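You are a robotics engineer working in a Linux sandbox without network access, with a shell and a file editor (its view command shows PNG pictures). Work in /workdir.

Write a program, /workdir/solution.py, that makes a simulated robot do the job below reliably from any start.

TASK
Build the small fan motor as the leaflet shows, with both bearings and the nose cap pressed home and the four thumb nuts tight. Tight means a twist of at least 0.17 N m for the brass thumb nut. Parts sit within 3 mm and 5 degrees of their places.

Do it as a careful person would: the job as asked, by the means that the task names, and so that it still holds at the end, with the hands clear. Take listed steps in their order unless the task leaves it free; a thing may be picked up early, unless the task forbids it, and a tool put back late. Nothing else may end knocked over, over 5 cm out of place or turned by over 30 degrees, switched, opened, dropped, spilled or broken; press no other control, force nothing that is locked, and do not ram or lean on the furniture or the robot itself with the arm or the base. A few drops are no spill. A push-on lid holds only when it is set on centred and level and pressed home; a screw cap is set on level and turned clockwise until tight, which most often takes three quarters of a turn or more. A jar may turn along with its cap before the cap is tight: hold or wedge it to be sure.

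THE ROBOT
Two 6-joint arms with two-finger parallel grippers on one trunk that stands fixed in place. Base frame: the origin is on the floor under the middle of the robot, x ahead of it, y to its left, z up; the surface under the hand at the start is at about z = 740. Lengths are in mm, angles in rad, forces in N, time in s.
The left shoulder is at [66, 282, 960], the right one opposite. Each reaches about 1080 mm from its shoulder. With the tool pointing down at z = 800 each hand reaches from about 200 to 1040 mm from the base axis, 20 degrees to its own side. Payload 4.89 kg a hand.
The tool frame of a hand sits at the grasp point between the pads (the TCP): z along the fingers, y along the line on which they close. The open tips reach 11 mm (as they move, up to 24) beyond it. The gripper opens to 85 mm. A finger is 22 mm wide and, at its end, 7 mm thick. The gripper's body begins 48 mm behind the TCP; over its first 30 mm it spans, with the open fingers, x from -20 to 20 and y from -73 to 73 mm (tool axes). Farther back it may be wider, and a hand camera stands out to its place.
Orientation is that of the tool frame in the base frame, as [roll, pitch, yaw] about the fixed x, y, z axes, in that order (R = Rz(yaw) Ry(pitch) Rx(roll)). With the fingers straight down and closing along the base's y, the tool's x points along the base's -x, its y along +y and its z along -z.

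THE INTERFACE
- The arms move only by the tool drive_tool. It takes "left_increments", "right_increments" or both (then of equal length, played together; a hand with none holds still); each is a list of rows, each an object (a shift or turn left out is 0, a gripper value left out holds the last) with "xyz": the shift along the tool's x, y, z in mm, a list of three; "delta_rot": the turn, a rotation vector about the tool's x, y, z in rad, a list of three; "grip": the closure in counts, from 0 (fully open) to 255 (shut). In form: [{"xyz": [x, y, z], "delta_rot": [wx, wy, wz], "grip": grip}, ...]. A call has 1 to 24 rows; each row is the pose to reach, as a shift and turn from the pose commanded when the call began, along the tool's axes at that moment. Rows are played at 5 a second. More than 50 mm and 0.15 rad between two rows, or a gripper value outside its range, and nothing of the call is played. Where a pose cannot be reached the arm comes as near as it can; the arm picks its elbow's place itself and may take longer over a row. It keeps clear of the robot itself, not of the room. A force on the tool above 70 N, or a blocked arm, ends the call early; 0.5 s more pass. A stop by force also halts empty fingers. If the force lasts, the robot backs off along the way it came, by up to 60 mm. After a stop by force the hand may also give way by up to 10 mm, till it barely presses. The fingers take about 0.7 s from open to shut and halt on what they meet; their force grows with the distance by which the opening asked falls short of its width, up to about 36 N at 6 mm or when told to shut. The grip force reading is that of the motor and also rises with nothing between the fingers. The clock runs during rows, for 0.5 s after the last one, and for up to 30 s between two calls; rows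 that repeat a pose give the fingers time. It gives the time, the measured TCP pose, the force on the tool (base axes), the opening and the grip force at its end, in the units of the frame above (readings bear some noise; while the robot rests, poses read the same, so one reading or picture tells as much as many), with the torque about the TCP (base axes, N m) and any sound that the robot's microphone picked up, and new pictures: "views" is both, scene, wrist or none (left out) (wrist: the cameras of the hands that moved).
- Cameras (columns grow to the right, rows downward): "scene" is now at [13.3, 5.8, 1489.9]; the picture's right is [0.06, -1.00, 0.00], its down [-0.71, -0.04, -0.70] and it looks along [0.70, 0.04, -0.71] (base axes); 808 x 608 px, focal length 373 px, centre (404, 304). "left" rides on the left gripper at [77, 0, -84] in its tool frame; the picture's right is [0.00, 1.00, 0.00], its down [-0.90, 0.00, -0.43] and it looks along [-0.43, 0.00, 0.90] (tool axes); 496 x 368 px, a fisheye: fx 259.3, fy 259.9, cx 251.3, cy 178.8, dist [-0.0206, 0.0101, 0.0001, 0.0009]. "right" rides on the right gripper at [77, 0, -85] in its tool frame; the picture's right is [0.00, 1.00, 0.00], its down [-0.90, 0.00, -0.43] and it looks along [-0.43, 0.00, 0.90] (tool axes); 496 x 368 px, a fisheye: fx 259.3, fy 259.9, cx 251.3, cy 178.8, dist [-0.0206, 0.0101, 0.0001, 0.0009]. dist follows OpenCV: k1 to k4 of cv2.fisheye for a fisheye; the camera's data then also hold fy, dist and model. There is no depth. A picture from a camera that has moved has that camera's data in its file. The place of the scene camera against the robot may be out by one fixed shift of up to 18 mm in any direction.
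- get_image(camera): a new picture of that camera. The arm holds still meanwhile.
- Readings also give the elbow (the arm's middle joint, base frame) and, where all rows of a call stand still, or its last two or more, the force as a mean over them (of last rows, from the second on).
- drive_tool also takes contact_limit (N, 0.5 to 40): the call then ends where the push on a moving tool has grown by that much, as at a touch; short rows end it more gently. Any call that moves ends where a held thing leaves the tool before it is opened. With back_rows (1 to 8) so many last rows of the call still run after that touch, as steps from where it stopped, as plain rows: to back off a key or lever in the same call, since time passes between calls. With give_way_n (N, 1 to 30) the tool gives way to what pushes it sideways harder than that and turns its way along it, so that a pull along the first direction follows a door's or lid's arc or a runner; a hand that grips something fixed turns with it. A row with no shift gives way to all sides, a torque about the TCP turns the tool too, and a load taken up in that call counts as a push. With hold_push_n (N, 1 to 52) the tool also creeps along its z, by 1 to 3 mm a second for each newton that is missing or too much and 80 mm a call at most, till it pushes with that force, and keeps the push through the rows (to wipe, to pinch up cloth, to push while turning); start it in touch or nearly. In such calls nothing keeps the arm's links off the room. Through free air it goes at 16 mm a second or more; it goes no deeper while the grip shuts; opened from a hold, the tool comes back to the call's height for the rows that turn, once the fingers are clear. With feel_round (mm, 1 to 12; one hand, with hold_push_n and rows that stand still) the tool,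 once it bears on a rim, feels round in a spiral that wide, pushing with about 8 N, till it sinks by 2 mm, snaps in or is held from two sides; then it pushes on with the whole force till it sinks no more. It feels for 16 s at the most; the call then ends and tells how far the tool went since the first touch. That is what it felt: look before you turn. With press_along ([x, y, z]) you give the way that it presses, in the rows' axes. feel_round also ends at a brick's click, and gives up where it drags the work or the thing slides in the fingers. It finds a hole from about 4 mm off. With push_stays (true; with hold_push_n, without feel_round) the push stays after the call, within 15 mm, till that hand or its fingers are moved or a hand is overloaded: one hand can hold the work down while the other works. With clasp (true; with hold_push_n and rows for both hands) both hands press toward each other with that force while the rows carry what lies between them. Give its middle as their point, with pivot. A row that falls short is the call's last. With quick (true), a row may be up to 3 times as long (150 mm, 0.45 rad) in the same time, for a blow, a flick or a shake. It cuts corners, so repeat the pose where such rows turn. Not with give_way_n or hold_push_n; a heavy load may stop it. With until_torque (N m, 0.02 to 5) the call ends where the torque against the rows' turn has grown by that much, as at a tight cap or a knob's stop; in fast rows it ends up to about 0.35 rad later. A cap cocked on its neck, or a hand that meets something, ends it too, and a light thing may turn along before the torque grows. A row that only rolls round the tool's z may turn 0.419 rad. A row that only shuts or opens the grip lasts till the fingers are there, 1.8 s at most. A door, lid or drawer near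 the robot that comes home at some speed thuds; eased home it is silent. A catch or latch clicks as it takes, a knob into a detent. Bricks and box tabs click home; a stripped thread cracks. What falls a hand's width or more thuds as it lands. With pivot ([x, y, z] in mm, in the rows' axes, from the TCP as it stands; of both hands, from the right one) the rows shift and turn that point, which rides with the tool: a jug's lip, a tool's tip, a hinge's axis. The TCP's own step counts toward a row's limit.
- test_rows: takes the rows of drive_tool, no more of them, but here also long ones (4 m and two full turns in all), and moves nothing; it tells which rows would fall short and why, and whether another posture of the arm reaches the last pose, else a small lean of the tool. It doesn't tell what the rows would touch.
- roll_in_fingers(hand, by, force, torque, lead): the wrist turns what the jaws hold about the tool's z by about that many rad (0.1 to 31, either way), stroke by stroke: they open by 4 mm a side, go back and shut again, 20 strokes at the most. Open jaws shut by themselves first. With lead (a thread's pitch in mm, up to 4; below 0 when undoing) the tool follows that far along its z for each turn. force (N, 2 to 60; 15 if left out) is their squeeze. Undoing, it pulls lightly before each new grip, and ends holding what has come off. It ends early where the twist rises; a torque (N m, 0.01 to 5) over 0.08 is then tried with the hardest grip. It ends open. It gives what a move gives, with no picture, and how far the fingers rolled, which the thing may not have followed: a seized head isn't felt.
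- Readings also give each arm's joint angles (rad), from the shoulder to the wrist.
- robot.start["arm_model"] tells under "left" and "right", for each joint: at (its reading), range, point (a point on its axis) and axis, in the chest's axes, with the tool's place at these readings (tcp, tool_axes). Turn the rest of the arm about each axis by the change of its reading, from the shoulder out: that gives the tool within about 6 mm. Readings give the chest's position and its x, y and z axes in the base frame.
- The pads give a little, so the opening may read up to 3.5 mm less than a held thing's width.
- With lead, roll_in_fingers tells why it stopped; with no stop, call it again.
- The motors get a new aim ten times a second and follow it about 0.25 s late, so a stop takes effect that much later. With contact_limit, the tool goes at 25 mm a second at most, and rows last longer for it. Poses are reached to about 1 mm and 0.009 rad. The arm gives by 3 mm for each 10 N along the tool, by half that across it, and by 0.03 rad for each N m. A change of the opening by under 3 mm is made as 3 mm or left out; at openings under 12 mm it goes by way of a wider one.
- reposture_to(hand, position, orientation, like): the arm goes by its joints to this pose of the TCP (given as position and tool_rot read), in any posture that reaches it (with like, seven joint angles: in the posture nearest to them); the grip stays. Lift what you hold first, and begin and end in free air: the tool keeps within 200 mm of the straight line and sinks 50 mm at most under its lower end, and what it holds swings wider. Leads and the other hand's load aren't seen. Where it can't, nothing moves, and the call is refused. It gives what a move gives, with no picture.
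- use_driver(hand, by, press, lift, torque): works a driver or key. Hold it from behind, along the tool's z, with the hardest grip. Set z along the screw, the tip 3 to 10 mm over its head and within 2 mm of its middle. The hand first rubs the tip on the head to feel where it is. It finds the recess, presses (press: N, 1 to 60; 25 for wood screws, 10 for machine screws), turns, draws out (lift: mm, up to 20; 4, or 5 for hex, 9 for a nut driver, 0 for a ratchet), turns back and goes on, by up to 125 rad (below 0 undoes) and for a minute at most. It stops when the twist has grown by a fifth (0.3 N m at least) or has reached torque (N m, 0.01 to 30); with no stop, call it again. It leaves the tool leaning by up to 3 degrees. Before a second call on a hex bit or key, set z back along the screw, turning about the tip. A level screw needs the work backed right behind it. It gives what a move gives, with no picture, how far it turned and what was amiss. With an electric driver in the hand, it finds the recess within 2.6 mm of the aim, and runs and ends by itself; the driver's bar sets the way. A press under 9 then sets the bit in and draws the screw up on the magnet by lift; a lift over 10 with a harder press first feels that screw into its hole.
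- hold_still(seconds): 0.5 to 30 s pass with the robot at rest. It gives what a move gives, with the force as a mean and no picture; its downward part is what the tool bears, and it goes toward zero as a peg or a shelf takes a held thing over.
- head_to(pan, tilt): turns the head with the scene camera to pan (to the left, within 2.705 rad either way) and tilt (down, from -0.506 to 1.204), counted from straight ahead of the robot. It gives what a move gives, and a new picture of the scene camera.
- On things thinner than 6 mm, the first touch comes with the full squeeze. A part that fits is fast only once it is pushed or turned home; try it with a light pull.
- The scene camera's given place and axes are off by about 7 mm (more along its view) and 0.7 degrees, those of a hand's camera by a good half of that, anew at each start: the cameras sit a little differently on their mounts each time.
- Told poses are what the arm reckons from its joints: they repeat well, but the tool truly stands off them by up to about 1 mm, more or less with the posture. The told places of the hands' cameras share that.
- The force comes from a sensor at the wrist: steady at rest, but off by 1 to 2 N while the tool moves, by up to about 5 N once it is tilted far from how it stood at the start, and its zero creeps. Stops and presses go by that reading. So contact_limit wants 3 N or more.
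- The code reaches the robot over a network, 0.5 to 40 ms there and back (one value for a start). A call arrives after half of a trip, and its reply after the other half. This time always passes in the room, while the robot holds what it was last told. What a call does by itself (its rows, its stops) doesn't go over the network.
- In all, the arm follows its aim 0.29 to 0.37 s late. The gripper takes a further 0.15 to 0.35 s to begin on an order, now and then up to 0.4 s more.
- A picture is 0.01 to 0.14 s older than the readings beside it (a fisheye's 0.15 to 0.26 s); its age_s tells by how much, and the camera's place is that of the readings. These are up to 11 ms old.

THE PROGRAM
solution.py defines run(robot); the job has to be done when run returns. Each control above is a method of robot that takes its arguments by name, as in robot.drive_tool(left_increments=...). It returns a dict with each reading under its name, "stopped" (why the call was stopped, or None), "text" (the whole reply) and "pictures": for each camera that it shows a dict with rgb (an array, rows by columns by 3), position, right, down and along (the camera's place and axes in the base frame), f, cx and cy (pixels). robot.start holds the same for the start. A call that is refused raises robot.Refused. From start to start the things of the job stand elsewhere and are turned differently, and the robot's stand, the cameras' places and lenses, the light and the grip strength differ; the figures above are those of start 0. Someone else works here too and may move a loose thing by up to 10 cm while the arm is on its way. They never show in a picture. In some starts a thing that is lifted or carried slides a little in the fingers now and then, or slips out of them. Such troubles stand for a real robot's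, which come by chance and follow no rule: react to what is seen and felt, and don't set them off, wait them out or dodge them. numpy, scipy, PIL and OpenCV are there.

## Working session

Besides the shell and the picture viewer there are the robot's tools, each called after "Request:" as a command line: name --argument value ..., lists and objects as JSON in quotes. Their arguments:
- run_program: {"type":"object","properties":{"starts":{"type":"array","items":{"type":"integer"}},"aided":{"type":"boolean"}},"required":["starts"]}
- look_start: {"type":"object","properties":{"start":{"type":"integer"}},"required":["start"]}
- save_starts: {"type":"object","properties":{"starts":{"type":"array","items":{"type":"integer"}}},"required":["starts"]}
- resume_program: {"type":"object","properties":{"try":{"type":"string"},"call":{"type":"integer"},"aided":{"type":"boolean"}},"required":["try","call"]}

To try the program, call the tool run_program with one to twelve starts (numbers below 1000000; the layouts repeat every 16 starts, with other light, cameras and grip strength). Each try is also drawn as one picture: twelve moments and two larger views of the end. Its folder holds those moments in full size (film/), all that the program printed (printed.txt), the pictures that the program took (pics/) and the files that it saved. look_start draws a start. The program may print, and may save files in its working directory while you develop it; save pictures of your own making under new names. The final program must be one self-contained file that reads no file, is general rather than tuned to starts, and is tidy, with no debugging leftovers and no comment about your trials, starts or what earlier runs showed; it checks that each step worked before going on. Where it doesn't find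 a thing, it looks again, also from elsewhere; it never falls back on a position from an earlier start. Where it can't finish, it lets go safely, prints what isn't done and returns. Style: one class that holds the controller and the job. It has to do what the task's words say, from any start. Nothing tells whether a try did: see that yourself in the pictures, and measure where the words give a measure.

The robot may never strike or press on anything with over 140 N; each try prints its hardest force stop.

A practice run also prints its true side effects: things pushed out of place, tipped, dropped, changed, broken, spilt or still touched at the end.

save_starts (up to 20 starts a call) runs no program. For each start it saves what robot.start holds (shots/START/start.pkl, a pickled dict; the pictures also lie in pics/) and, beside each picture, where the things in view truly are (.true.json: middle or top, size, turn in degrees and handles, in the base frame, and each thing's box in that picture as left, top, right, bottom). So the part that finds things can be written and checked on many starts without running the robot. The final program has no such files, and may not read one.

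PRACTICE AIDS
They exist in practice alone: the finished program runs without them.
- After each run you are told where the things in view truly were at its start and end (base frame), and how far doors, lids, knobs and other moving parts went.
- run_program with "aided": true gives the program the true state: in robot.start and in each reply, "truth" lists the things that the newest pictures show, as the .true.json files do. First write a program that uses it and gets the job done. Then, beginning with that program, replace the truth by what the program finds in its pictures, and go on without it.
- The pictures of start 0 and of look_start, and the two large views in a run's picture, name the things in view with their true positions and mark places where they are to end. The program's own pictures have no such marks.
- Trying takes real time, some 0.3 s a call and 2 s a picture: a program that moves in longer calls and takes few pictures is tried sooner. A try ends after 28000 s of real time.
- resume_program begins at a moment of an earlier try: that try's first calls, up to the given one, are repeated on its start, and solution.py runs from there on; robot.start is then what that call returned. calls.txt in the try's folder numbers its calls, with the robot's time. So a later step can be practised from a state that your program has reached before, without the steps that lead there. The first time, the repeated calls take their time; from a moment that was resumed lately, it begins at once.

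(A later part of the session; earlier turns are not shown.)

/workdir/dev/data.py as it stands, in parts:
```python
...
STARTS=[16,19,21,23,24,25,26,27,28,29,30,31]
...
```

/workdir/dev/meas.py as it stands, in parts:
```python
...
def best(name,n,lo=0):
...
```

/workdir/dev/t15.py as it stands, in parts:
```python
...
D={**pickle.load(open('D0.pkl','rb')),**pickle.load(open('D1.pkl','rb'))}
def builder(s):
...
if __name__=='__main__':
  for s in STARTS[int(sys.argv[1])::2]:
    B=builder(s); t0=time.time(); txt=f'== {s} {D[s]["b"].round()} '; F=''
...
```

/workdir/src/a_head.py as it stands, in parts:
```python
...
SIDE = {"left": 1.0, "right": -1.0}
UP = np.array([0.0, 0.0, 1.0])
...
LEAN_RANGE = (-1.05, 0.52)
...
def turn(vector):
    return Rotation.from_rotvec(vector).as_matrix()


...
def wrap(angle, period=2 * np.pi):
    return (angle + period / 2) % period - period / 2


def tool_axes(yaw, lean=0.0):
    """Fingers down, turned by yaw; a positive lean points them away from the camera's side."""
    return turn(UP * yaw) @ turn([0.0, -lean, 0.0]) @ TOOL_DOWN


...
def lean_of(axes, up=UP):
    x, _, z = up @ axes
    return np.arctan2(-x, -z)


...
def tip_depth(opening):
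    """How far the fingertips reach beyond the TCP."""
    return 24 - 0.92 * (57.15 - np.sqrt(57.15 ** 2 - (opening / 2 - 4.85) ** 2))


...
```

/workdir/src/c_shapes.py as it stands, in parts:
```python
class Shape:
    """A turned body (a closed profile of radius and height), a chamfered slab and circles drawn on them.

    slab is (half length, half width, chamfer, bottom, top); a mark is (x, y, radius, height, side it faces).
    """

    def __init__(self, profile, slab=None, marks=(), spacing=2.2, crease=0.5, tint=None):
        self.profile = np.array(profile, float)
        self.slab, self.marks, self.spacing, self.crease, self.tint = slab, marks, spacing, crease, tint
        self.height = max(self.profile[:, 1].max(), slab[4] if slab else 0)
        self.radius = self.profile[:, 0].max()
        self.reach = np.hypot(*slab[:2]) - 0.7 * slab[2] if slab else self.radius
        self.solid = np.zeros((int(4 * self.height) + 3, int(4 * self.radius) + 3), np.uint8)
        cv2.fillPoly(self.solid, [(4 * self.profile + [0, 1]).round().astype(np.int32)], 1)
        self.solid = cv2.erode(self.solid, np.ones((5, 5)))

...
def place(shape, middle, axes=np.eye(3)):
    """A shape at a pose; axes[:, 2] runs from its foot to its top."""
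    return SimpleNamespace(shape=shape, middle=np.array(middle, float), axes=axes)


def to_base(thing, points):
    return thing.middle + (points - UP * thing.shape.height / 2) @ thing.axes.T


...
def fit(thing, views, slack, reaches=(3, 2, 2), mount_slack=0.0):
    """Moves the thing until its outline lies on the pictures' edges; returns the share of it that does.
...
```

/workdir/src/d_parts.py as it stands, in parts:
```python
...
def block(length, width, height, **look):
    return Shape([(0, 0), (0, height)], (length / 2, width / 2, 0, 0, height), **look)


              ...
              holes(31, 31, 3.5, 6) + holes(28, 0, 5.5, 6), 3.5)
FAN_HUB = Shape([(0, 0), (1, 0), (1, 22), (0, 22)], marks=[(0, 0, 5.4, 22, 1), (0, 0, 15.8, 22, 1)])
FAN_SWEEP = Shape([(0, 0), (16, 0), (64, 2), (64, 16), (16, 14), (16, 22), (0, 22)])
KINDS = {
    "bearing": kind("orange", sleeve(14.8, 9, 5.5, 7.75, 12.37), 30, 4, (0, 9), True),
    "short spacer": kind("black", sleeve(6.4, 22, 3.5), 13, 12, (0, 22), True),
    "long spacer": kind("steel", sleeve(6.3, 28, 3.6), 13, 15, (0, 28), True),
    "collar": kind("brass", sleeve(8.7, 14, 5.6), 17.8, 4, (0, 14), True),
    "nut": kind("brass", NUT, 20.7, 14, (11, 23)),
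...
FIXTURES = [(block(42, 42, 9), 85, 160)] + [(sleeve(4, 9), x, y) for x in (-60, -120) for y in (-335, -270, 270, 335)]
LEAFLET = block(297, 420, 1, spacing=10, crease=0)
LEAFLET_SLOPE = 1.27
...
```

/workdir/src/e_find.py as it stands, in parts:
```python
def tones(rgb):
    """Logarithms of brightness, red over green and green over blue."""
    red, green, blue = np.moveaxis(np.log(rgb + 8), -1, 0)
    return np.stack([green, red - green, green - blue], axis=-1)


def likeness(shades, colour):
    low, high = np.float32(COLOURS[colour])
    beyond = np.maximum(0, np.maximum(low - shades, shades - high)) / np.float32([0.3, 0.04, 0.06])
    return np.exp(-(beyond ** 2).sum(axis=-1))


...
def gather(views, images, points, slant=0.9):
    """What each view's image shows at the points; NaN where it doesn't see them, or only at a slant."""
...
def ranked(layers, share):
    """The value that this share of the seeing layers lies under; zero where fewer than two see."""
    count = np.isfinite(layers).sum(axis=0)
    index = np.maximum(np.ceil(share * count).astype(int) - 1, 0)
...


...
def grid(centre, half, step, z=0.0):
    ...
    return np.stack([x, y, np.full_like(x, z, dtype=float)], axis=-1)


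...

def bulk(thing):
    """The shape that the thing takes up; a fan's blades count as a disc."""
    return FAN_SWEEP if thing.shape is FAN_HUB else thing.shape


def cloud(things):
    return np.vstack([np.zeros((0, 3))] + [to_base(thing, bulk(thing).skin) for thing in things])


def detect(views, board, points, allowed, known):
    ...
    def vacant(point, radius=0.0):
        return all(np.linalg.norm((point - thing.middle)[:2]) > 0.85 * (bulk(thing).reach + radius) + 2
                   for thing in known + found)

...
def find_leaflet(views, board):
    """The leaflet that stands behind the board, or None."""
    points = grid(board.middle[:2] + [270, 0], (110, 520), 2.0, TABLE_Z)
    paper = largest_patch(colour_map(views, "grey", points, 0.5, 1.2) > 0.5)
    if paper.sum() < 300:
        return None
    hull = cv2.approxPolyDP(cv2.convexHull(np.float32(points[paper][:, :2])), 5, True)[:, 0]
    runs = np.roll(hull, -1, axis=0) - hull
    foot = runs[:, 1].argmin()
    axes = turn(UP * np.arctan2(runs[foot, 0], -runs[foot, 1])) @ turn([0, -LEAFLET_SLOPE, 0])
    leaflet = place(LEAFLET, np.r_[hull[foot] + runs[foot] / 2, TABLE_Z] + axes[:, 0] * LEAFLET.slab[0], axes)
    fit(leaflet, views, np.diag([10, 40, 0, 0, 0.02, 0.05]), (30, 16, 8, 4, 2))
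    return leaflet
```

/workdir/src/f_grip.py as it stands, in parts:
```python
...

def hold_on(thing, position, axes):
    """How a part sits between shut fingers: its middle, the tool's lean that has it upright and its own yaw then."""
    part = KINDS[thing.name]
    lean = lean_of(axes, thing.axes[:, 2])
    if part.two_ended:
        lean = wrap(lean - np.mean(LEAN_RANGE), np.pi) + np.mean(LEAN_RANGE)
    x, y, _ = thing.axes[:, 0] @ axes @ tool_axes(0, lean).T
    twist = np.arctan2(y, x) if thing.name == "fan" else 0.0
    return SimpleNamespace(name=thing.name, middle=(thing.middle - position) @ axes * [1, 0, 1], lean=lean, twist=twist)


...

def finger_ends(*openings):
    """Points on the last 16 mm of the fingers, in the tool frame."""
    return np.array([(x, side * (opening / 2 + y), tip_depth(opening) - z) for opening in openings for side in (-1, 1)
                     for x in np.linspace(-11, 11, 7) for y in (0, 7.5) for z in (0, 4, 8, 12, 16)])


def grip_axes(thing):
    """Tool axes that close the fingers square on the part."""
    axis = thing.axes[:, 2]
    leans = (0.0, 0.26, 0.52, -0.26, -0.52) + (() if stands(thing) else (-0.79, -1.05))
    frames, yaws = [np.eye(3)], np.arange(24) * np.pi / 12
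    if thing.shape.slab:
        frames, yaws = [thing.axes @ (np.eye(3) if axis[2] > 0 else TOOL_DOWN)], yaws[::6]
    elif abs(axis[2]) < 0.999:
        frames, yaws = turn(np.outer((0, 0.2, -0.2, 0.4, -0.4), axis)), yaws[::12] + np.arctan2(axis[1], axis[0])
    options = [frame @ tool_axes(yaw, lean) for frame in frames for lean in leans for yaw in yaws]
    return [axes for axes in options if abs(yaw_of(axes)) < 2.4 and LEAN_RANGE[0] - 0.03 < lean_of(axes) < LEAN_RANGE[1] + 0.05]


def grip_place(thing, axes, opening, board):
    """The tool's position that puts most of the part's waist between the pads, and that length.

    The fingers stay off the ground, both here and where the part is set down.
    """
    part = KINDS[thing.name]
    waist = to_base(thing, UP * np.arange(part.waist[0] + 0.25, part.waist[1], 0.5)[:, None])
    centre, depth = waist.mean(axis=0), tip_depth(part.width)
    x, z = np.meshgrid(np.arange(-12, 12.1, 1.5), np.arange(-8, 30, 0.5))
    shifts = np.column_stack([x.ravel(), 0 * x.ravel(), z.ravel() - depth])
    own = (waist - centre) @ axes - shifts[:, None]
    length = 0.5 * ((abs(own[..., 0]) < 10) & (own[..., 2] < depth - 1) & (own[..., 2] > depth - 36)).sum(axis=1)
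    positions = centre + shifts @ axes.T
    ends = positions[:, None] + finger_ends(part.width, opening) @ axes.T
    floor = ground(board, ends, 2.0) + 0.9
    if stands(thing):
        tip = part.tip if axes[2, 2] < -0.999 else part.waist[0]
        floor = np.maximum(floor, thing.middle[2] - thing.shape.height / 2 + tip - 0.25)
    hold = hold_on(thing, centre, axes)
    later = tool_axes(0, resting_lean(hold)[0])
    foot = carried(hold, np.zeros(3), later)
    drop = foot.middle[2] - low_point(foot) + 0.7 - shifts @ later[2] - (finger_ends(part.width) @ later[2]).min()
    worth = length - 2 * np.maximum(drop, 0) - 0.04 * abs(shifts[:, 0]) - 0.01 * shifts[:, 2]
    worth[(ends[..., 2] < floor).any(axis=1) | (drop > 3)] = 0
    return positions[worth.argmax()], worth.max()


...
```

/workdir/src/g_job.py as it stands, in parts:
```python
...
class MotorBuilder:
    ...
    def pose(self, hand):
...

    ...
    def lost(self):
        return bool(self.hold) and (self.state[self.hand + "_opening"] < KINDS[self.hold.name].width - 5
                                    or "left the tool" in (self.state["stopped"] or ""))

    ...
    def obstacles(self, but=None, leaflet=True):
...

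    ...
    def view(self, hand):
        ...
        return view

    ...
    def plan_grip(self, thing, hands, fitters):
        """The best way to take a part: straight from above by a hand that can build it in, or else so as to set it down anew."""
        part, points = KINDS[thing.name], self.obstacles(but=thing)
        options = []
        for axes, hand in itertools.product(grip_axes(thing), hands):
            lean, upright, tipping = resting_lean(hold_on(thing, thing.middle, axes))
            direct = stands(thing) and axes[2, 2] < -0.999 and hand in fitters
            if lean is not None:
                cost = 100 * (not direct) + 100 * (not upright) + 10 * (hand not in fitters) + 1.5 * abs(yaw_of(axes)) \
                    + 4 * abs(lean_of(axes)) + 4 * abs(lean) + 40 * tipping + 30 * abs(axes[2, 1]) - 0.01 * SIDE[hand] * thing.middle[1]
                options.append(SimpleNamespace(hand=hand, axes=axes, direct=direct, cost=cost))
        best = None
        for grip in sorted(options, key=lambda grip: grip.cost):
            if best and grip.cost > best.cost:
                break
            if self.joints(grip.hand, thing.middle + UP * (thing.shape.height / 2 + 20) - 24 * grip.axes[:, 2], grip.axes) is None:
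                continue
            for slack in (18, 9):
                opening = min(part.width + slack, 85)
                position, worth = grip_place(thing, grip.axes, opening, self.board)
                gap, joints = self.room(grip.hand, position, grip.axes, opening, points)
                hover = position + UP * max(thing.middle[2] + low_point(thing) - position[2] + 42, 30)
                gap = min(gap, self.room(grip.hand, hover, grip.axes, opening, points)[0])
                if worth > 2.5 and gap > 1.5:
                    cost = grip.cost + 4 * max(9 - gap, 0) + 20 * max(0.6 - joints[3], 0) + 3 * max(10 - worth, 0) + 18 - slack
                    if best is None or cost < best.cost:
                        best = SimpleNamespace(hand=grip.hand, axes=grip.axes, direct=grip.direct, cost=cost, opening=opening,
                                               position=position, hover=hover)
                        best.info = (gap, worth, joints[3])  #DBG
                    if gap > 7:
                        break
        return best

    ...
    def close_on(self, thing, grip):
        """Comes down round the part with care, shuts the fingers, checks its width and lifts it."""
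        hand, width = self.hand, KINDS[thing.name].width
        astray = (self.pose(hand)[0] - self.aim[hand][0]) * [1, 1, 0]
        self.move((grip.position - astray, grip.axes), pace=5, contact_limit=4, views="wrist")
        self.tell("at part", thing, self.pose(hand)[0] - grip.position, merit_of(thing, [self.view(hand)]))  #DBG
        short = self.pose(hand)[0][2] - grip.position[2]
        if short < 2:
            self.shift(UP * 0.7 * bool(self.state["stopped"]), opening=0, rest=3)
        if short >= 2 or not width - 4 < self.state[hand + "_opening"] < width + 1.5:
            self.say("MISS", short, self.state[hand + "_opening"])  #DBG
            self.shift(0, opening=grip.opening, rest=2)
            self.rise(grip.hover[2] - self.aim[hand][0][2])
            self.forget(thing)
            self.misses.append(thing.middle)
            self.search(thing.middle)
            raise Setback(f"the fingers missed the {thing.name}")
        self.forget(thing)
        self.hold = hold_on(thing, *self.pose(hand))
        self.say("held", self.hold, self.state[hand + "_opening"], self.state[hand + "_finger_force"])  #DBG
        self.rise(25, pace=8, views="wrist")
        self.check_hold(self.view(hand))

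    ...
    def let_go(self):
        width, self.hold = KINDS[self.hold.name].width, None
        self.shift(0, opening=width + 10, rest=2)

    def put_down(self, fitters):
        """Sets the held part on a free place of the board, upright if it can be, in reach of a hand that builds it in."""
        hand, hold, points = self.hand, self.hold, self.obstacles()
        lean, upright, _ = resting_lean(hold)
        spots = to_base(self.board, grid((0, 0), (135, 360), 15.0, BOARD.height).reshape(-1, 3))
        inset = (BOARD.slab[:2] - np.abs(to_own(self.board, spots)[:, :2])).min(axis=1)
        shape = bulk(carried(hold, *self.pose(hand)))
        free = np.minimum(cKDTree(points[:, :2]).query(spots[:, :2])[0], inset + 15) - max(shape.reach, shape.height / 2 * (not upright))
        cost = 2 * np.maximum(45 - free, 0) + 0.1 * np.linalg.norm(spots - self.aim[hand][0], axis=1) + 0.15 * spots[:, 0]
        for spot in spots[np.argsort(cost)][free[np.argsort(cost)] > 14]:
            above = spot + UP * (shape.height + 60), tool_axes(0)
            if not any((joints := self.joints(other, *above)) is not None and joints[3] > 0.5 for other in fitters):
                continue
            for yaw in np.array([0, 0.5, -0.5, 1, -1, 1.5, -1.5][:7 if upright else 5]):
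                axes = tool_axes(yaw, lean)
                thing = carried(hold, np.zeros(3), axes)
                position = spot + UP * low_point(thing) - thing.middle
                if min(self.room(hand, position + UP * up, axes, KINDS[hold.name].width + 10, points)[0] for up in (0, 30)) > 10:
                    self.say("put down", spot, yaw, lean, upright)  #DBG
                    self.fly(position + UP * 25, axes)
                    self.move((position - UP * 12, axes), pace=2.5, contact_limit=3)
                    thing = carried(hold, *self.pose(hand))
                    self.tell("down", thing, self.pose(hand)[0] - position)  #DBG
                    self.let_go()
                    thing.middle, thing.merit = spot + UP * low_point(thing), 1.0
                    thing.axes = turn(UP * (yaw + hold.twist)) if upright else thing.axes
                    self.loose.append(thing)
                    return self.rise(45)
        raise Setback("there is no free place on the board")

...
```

View /workdir/m0.png

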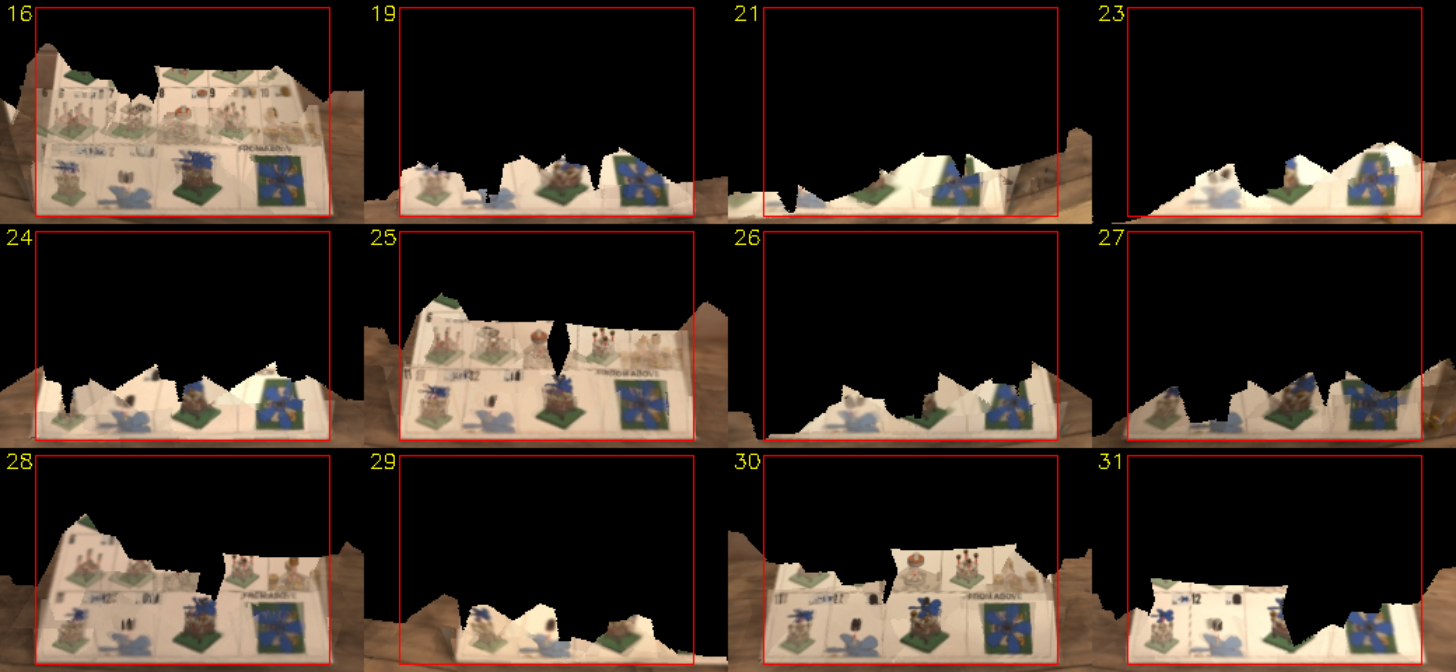

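```bash
cd /workdir; python3 - <<'E'
import re
def edit(p,*pairs):
    s=open(p).read()
    for a,b in pairs:
        assert a in s,(p,a)
        s=s.replace(a,b)
    open(p,'w').write(s)
def between(p,a,b):
    s=open(p).read(); i=s.index(a); return s[i:s.index(b,i)] if b else s[i:]
edit('src/c_shapes.py',
 ("crease=0.5, tint=None):","crease=0.5, tint=None, bulk=None):"),
 ("        self.height = max(","        self.bulk = bulk or self\n        self.height = max("),
 ("(x, y, radius, height, side it faces).\n","(x, y, radius, height, side it faces).\n    bulk is the shape that it takes up, where that is more than what is matched in pictures.\n"))
edit('src/d_parts.py',
 (between('src/d_parts.py',"FAN_HUB = ","KINDS"),'''FAN_SWEEP = Shape([(0, 0), (16, 0), (64, 2), (64, 16), (16, 14), (16, 22), (0, 22)])
FAN_HUB = Shape([(0, 0), (1, 0), (1, 22), (0, 22)], marks=[(0, 0, 5.4, 22, 1), (0, 0, 15.8, 22, 1)], bulk=FAN_SWEEP)
'''),
 ("LEAFLET = block(297, 420, 1, spacing=10, crease=0)","LEAFLET = block(297, 420, 1, spacing=10, crease=0, bulk=Shape([(0, 0), (0, 1)], (148.5, 210, 0, -90, 1), spacing=12))"))
edit('src/e_find.py',
 (between('src/e_find.py',"def bulk(","def cloud"),""),
 ("bulk(thing).skin","thing.shape.bulk.skin"),("bulk(thing).reach","thing.shape.bulk.reach"),
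 ("    fit(leaflet, views, np.diag([10, 40, 0, 0, 0.02, 0.05]), (30, 16, 8, 4, 2))\n",
  '''    fit(leaflet, views, np.diag([10, 0, 0, 0, 0, 0.05]), (12, 6, 3))
    margin = to_base(leaflet, grid((5 - LEAFLET.slab[0], 0), (0, 500), 2.0)[0])
    white = ranked(gather(views, [likeness(tones(view.rgb) - view.wood, "grey") - 0.5 for view in views], margin, 1.3), 0.5)
    leaflet.middle += leaflet.axes[:, 1] * (2 * np.convolve(white, np.ones(LEAFLET.slab[1].__int__()), "same").argmax() - 500)
    fit(leaflet, views, np.diag([5, 5, 0, 0, 0.01, 0.02]), (6, 3, 2))
'''.replace("LEAFLET.slab[1].__int__()","int(LEAFLET.slab[1])")))
edit('src/f_grip.py',
 (between('src/f_grip.py',"def hold_on(","def finger_ends"),'''def endwise(thing, axes):
    return abs(thing.axes[:, 2] @ axes[:, 1]) > 0.8


def hold_on(thing, position, axes):
    """How a part sits between shut fingers: its pose in the tool frame and the width that they hold.

    lean is that of the tool that has the part upright (None if it is held by its ends), twist the part's yaw then.
    """
    part = KINDS[thing.name]
    hold = SimpleNamespace(name=thing.name, middle=(thing.middle - position) @ axes * [1, 0, 1], axes=axes.T @ thing.axes,
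                           width=part.shape.height, lean=None, twist=0.0)
    if not endwise(thing, axes):
        hold.width, hold.lean = part.width, lean_of(axes, thing.axes[:, 2])
        if part.two_ended:
            hold.lean = wrap(hold.lean - np.mean(LEAN_RANGE), np.pi) + np.mean(LEAN_RANGE)
        if thing.name == "fan":
            x, y, _ = tool_axes(0, hold.lean) @ hold.axes[:, 0]
            hold.twist = np.arctan2(y, x)
        hold.axes = tool_axes(0, hold.lean).T @ turn(UP * hold.twist)
    return hold


def carried(hold, position, axes):
    """The held part with the tool at this pose."""
    thing = place(KINDS[hold.name].shape, position + axes @ hold.middle, axes @ hold.axes)
    thing.name = hold.name
    return thing


def resting_lean(hold):
    """The tool's lean at which to set a part down, whether it then stands or else lies, and by how much it tips."""
    if hold.lean is None:
        return 0.0, False, 0.0
    profile = KINDS[hold.name].shape.bulk.profile
    steady = max(0.6 * np.arctan2(profile[profile[:, 1] == 0, 0].max(), profile[:, 1].max() / 2), 0.1)
    for quarters, most in ((0, steady), (1, 0.2), (-1, 0.2)):
        wanted = hold.lean + quarters * np.pi / 2
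        lean = np.clip(wanted, *LEAN_RANGE)
        if abs(lean - wanted) < most:
            return lean, quarters == 0, abs(lean - wanted)
    return None, False, 0.0


'''),
 ('''    return [axes for axes in options if abs(yaw_of''','''    if abs(axis[2]) < 0.45 and thing.shape.height < 30 and not thing.shape.slab:
        options += [tool_axes(yaw + np.pi / 2, lean) for lean in leans[:5] for yaw in yaws]
    return [axes for axes in options if abs(yaw_of'''),
 ('''    part = KINDS[thing.name]
    waist = to_base(thing, UP * np.arange(part.waist[0] + 0.25, part.waist[1], 0.5)[:, None])
    centre, depth = waist.mean(axis=0), tip_depth(part.width)
''','''    part = KINDS[thing.name]
    waist = to_base(thing, UP * np.arange(part.waist[0] + 0.25, part.waist[1], 0.5)[:, None])
    if endwise(thing, axes):
        waist = thing.middle + UP * np.arange(-5.25, 2, 0.5)[:, None]
    centre = waist.mean(axis=0)
    hold = hold_on(thing, centre, axes)
    depth = tip_depth(hold.width)
'''),
 ("finger_ends(part.width, opening)","finger_ends(hold.width, opening)"),("    hold = hold_on(thing, centre, axes)\n    later","    later"),
 ("finger_ends(part.width)","finger_ends(hold.width)"))
edit('src/g_job.py',
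 ("< KINDS[self.hold.name].width - 5","< self.hold.width - 5"),
 ("        part, points = KINDS[thing.name], self.obstacles(but=thing)\n        options = []","        points, options = self.obstacles(but=thing), []"),
 ("            lean, upright, tipping = resting_lean(hold_on(thing, thing.middle, axes))","            hold = hold_on(thing, thing.middle, axes)\n            lean, upright, tipping = resting_lean(hold)"),
 (" + 10 * (hand not in fitters)",""),
 ("+ 4 * abs(lean_of(axes)) + 4 * abs(lean)","+ 6 * abs(lean_of(axes)) + 6 * abs(lean)"),("- 0.01 * SIDE[hand]","- 0.02 * SIDE[hand]"),
 ("direct=direct, cost=cost))","direct=direct, cost=cost, width=hold.width))"),
 ("min(part.width + slack, 85)","min(grip.width + slack, 85)"),("3 * max(10 - worth, 0)","3 * max(7 - worth, 0)"),
 (between('src/g_job.py',"                        best = SimpleNamespace(hand=grip.hand","                        best.info"),
  "                        best = SimpleNamespace(**dict(vars(grip), cost=cost, opening=opening, position=position, hover=hover))\n"),
 ("hand, width = self.hand, KINDS[thing.name].width","hand, width = self.hand, grip.width"),
 ("width, self.hold = KINDS[self.hold.name].width, None","width, self.hold = self.hold.width, None"),
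 ("shape = bulk(carried(hold, *self.pose(hand)))","shape = KINDS[hold.name].shape.bulk"),
 ("KINDS[hold.name].width + 10, points","min(hold.width + 10, 85), points"))
E
cd dev; sed -i 's/^for s in STARTS\[int(sys.argv\[1\])::2\]:/for s in STARTS[int(sys.argv[1])::2]:/' t14.py; (python3 t14.py 0 > o0.txt 2>&1 &  python3 t14.py 1 > o1.txt 2>&1; wait); cat o0.txt o1.txt | grep -o "^[0-9]* \|'cap[^]]*\]\|Err.*" | tr '\n' ' '; echo;  (python3 t15.py 0 > o0.txt 2>&1 &  python3 t15.py 1 > o1.txt 2>&1; wait); cat o0.txt o1.txt | grep -v '^  lr' | grep -v "bearing\|spacer"; python3 - <<'E'
from t15 import *
for s in STARTS: print(s,(to_base(builder(s).leaflet,np.array([-148.5,0,0]))[:2]-D[s]['b']).round(),end=' ')
E
```

```text
16  'cap': [0.66] 21  'cap': [0.57] 24  'cap': [0.64] 26  'cap': [0.78] 28  'cap': [0.67] 30  'cap': [0.83, 0.27] 19  'cap': [0.46, 0.29] 23  'cap': [0.82] 25  'cap': [0.82] 27  'cap': [0.82] 29  'cap': [0.57] 31  'cap': [0.82] 
== 16 [810.  30.] 
  nut [935. -34. 764.] tilt 0 right d=False yaw 0.26 lean 0.26->0.26 True tip 0.00 roll 0.00 w39 [20.   10.38  0.5 ]
  nut [ 606. -332.  752.] tilt 180 right d=False yaw 0.26 lean -1.05->0.52 False tip 0.00 roll 0.00 w39 [10.85  6.68  1.01]
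  cap [ 971. -309.  751.] tilt 90 right d=False yaw -0.20 lean 0.26->-1.05 True tip 0.26 roll 0.00 w40 [20.   13.44  0.82] 
== 21 [ 710. -121.] 
  cap [ 908. -408.  751.] tilt 90 right d=False yaw 1.17 lean 0.52->-1.05 True tip 0.00 roll 0.00 w40 [20.   10.39  1.12] 
== 24 [660. -20.] 
== 26 [ 710. -120.] 
== 28 [810.  30.] 
  cap [1026. -307.  751.] tilt 90 right d=False yaw -0.05 lean 0.52->-1.05 True tip 0.00 roll 0.00 w40 [20.   10.39  0.84] 
== 30 [810.  30.]  
== 19 [661.  30.] 
  collar [780. 437. 749.] tilt 90 left d=False yaw 1.62 lean -1.05->0.52 True tip 0.00 roll 0.00 w36 [15.54  5.19  1.27]
  cap [ 829. -245.  751.] tilt 90 right d=False yaw -0.11 lean -0.00->0.00 False tip 0.00 roll 0.00 w41 [14.43  7.69  1.18] 
== 23 [710. -70.] 
  NO nut 
== 25 [810. -20.] 
== 27 [610.  30.] 
  nut [ 818. -135.  750.] tilt 72 right d=False yaw 0.97 lean 0.26->0.00 False tip 0.00 roll 0.00 w33 [4.57 7.63 1.32]
  nut [ 622. -413.  750.] tilt 90 right d=False yaw 0.55 lean -1.05->0.52 True tip 0.00 roll 0.00 w39 [14.95 12.    1.09] 
== 29 [659. -21.] 
  plate [ 821. -397.  758.] tilt 12 right d=False yaw 0.15 lean -0.20->0.00 True tip 0.00 roll 0.03 w85 [20.    3.84  1.02]
  cap [ 867. -137.  751.] tilt 90 right d=False yaw 0.15 lean 0.52->-1.05 True tip 0.00 roll 0.00 w40 [20.   10.39  1.39] 
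== 31 [ 760. -120.] 
16 [209. -60.] 19 [211. -98.] 21 [232. -14.] 23 [228.  -1.] 24 [223. -11.] 25 [230.  25.] 26 [216.  14.] 27 [222.  72.] 28 [205.  31.] 29 [229. -57.] 30 [218. -11.] 31 [227.  13.] 
```

```bash
cd /workdir; ls; ls src dev; wc -l src/*.py; cat build.py
```

```text
build.py
dev
m0.png
m1.png
mont.py
pics
runs
shots
solution.py
src
start0
tr.py
dev:
D0.pkl
D1.pkl
R0.pkl
R1.pkl
ba.py
base.py
basefit.py
cal.py
cam.py
ctl.py
ctl2.py
data.py
dims.py
e1.py
e2.py
e3.py
e4.py
e5.py
e6.py
e7.py
e8.py
harness.py
lay.py
layouts.pkl
meas.py
model1.pkl
model1.py
mos.py
mounts.pkl
o0.txt
o1.txt
old_a_head.py
old_b_cam.py
t1.py
t10.py
t11.py
t12.py
t13.py
t14.py
t15.py
t16.py
t17.py
t2.py
t3.py
t4.py
t5.py
t6.py
t7.py
t8.py
t9.py
z.py

src:
a_head.py
b_cam.py
c_shapes.py
d_parts.py
e_find.py
f_grip.py
g_job.py
  101 src/a_head.py
   72 src/b_cam.py
  194 src/c_shapes.py
   90 src/d_parts.py
  248 src/e_find.py
  108 src/f_grip.py
  637 src/g_job.py
 1450 total
import glob,sys
text=''.join(open(f).read() for f in sorted(glob.glob('/workdir/src/[a-z]_*.py')))
if 'final' in sys.argv:
    text=''.join(l for l in text.splitlines(True) if '#DBG' not in l)
else:
    text+=open('/workdir/dev/harness.py').read()
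    for f in sys.argv[1:]: text+=open(f).read()
open('/workdir/solution.py','w').write(text); compile(text,'solution.py','exec'); print(len(text.splitlines()),'lines')
```

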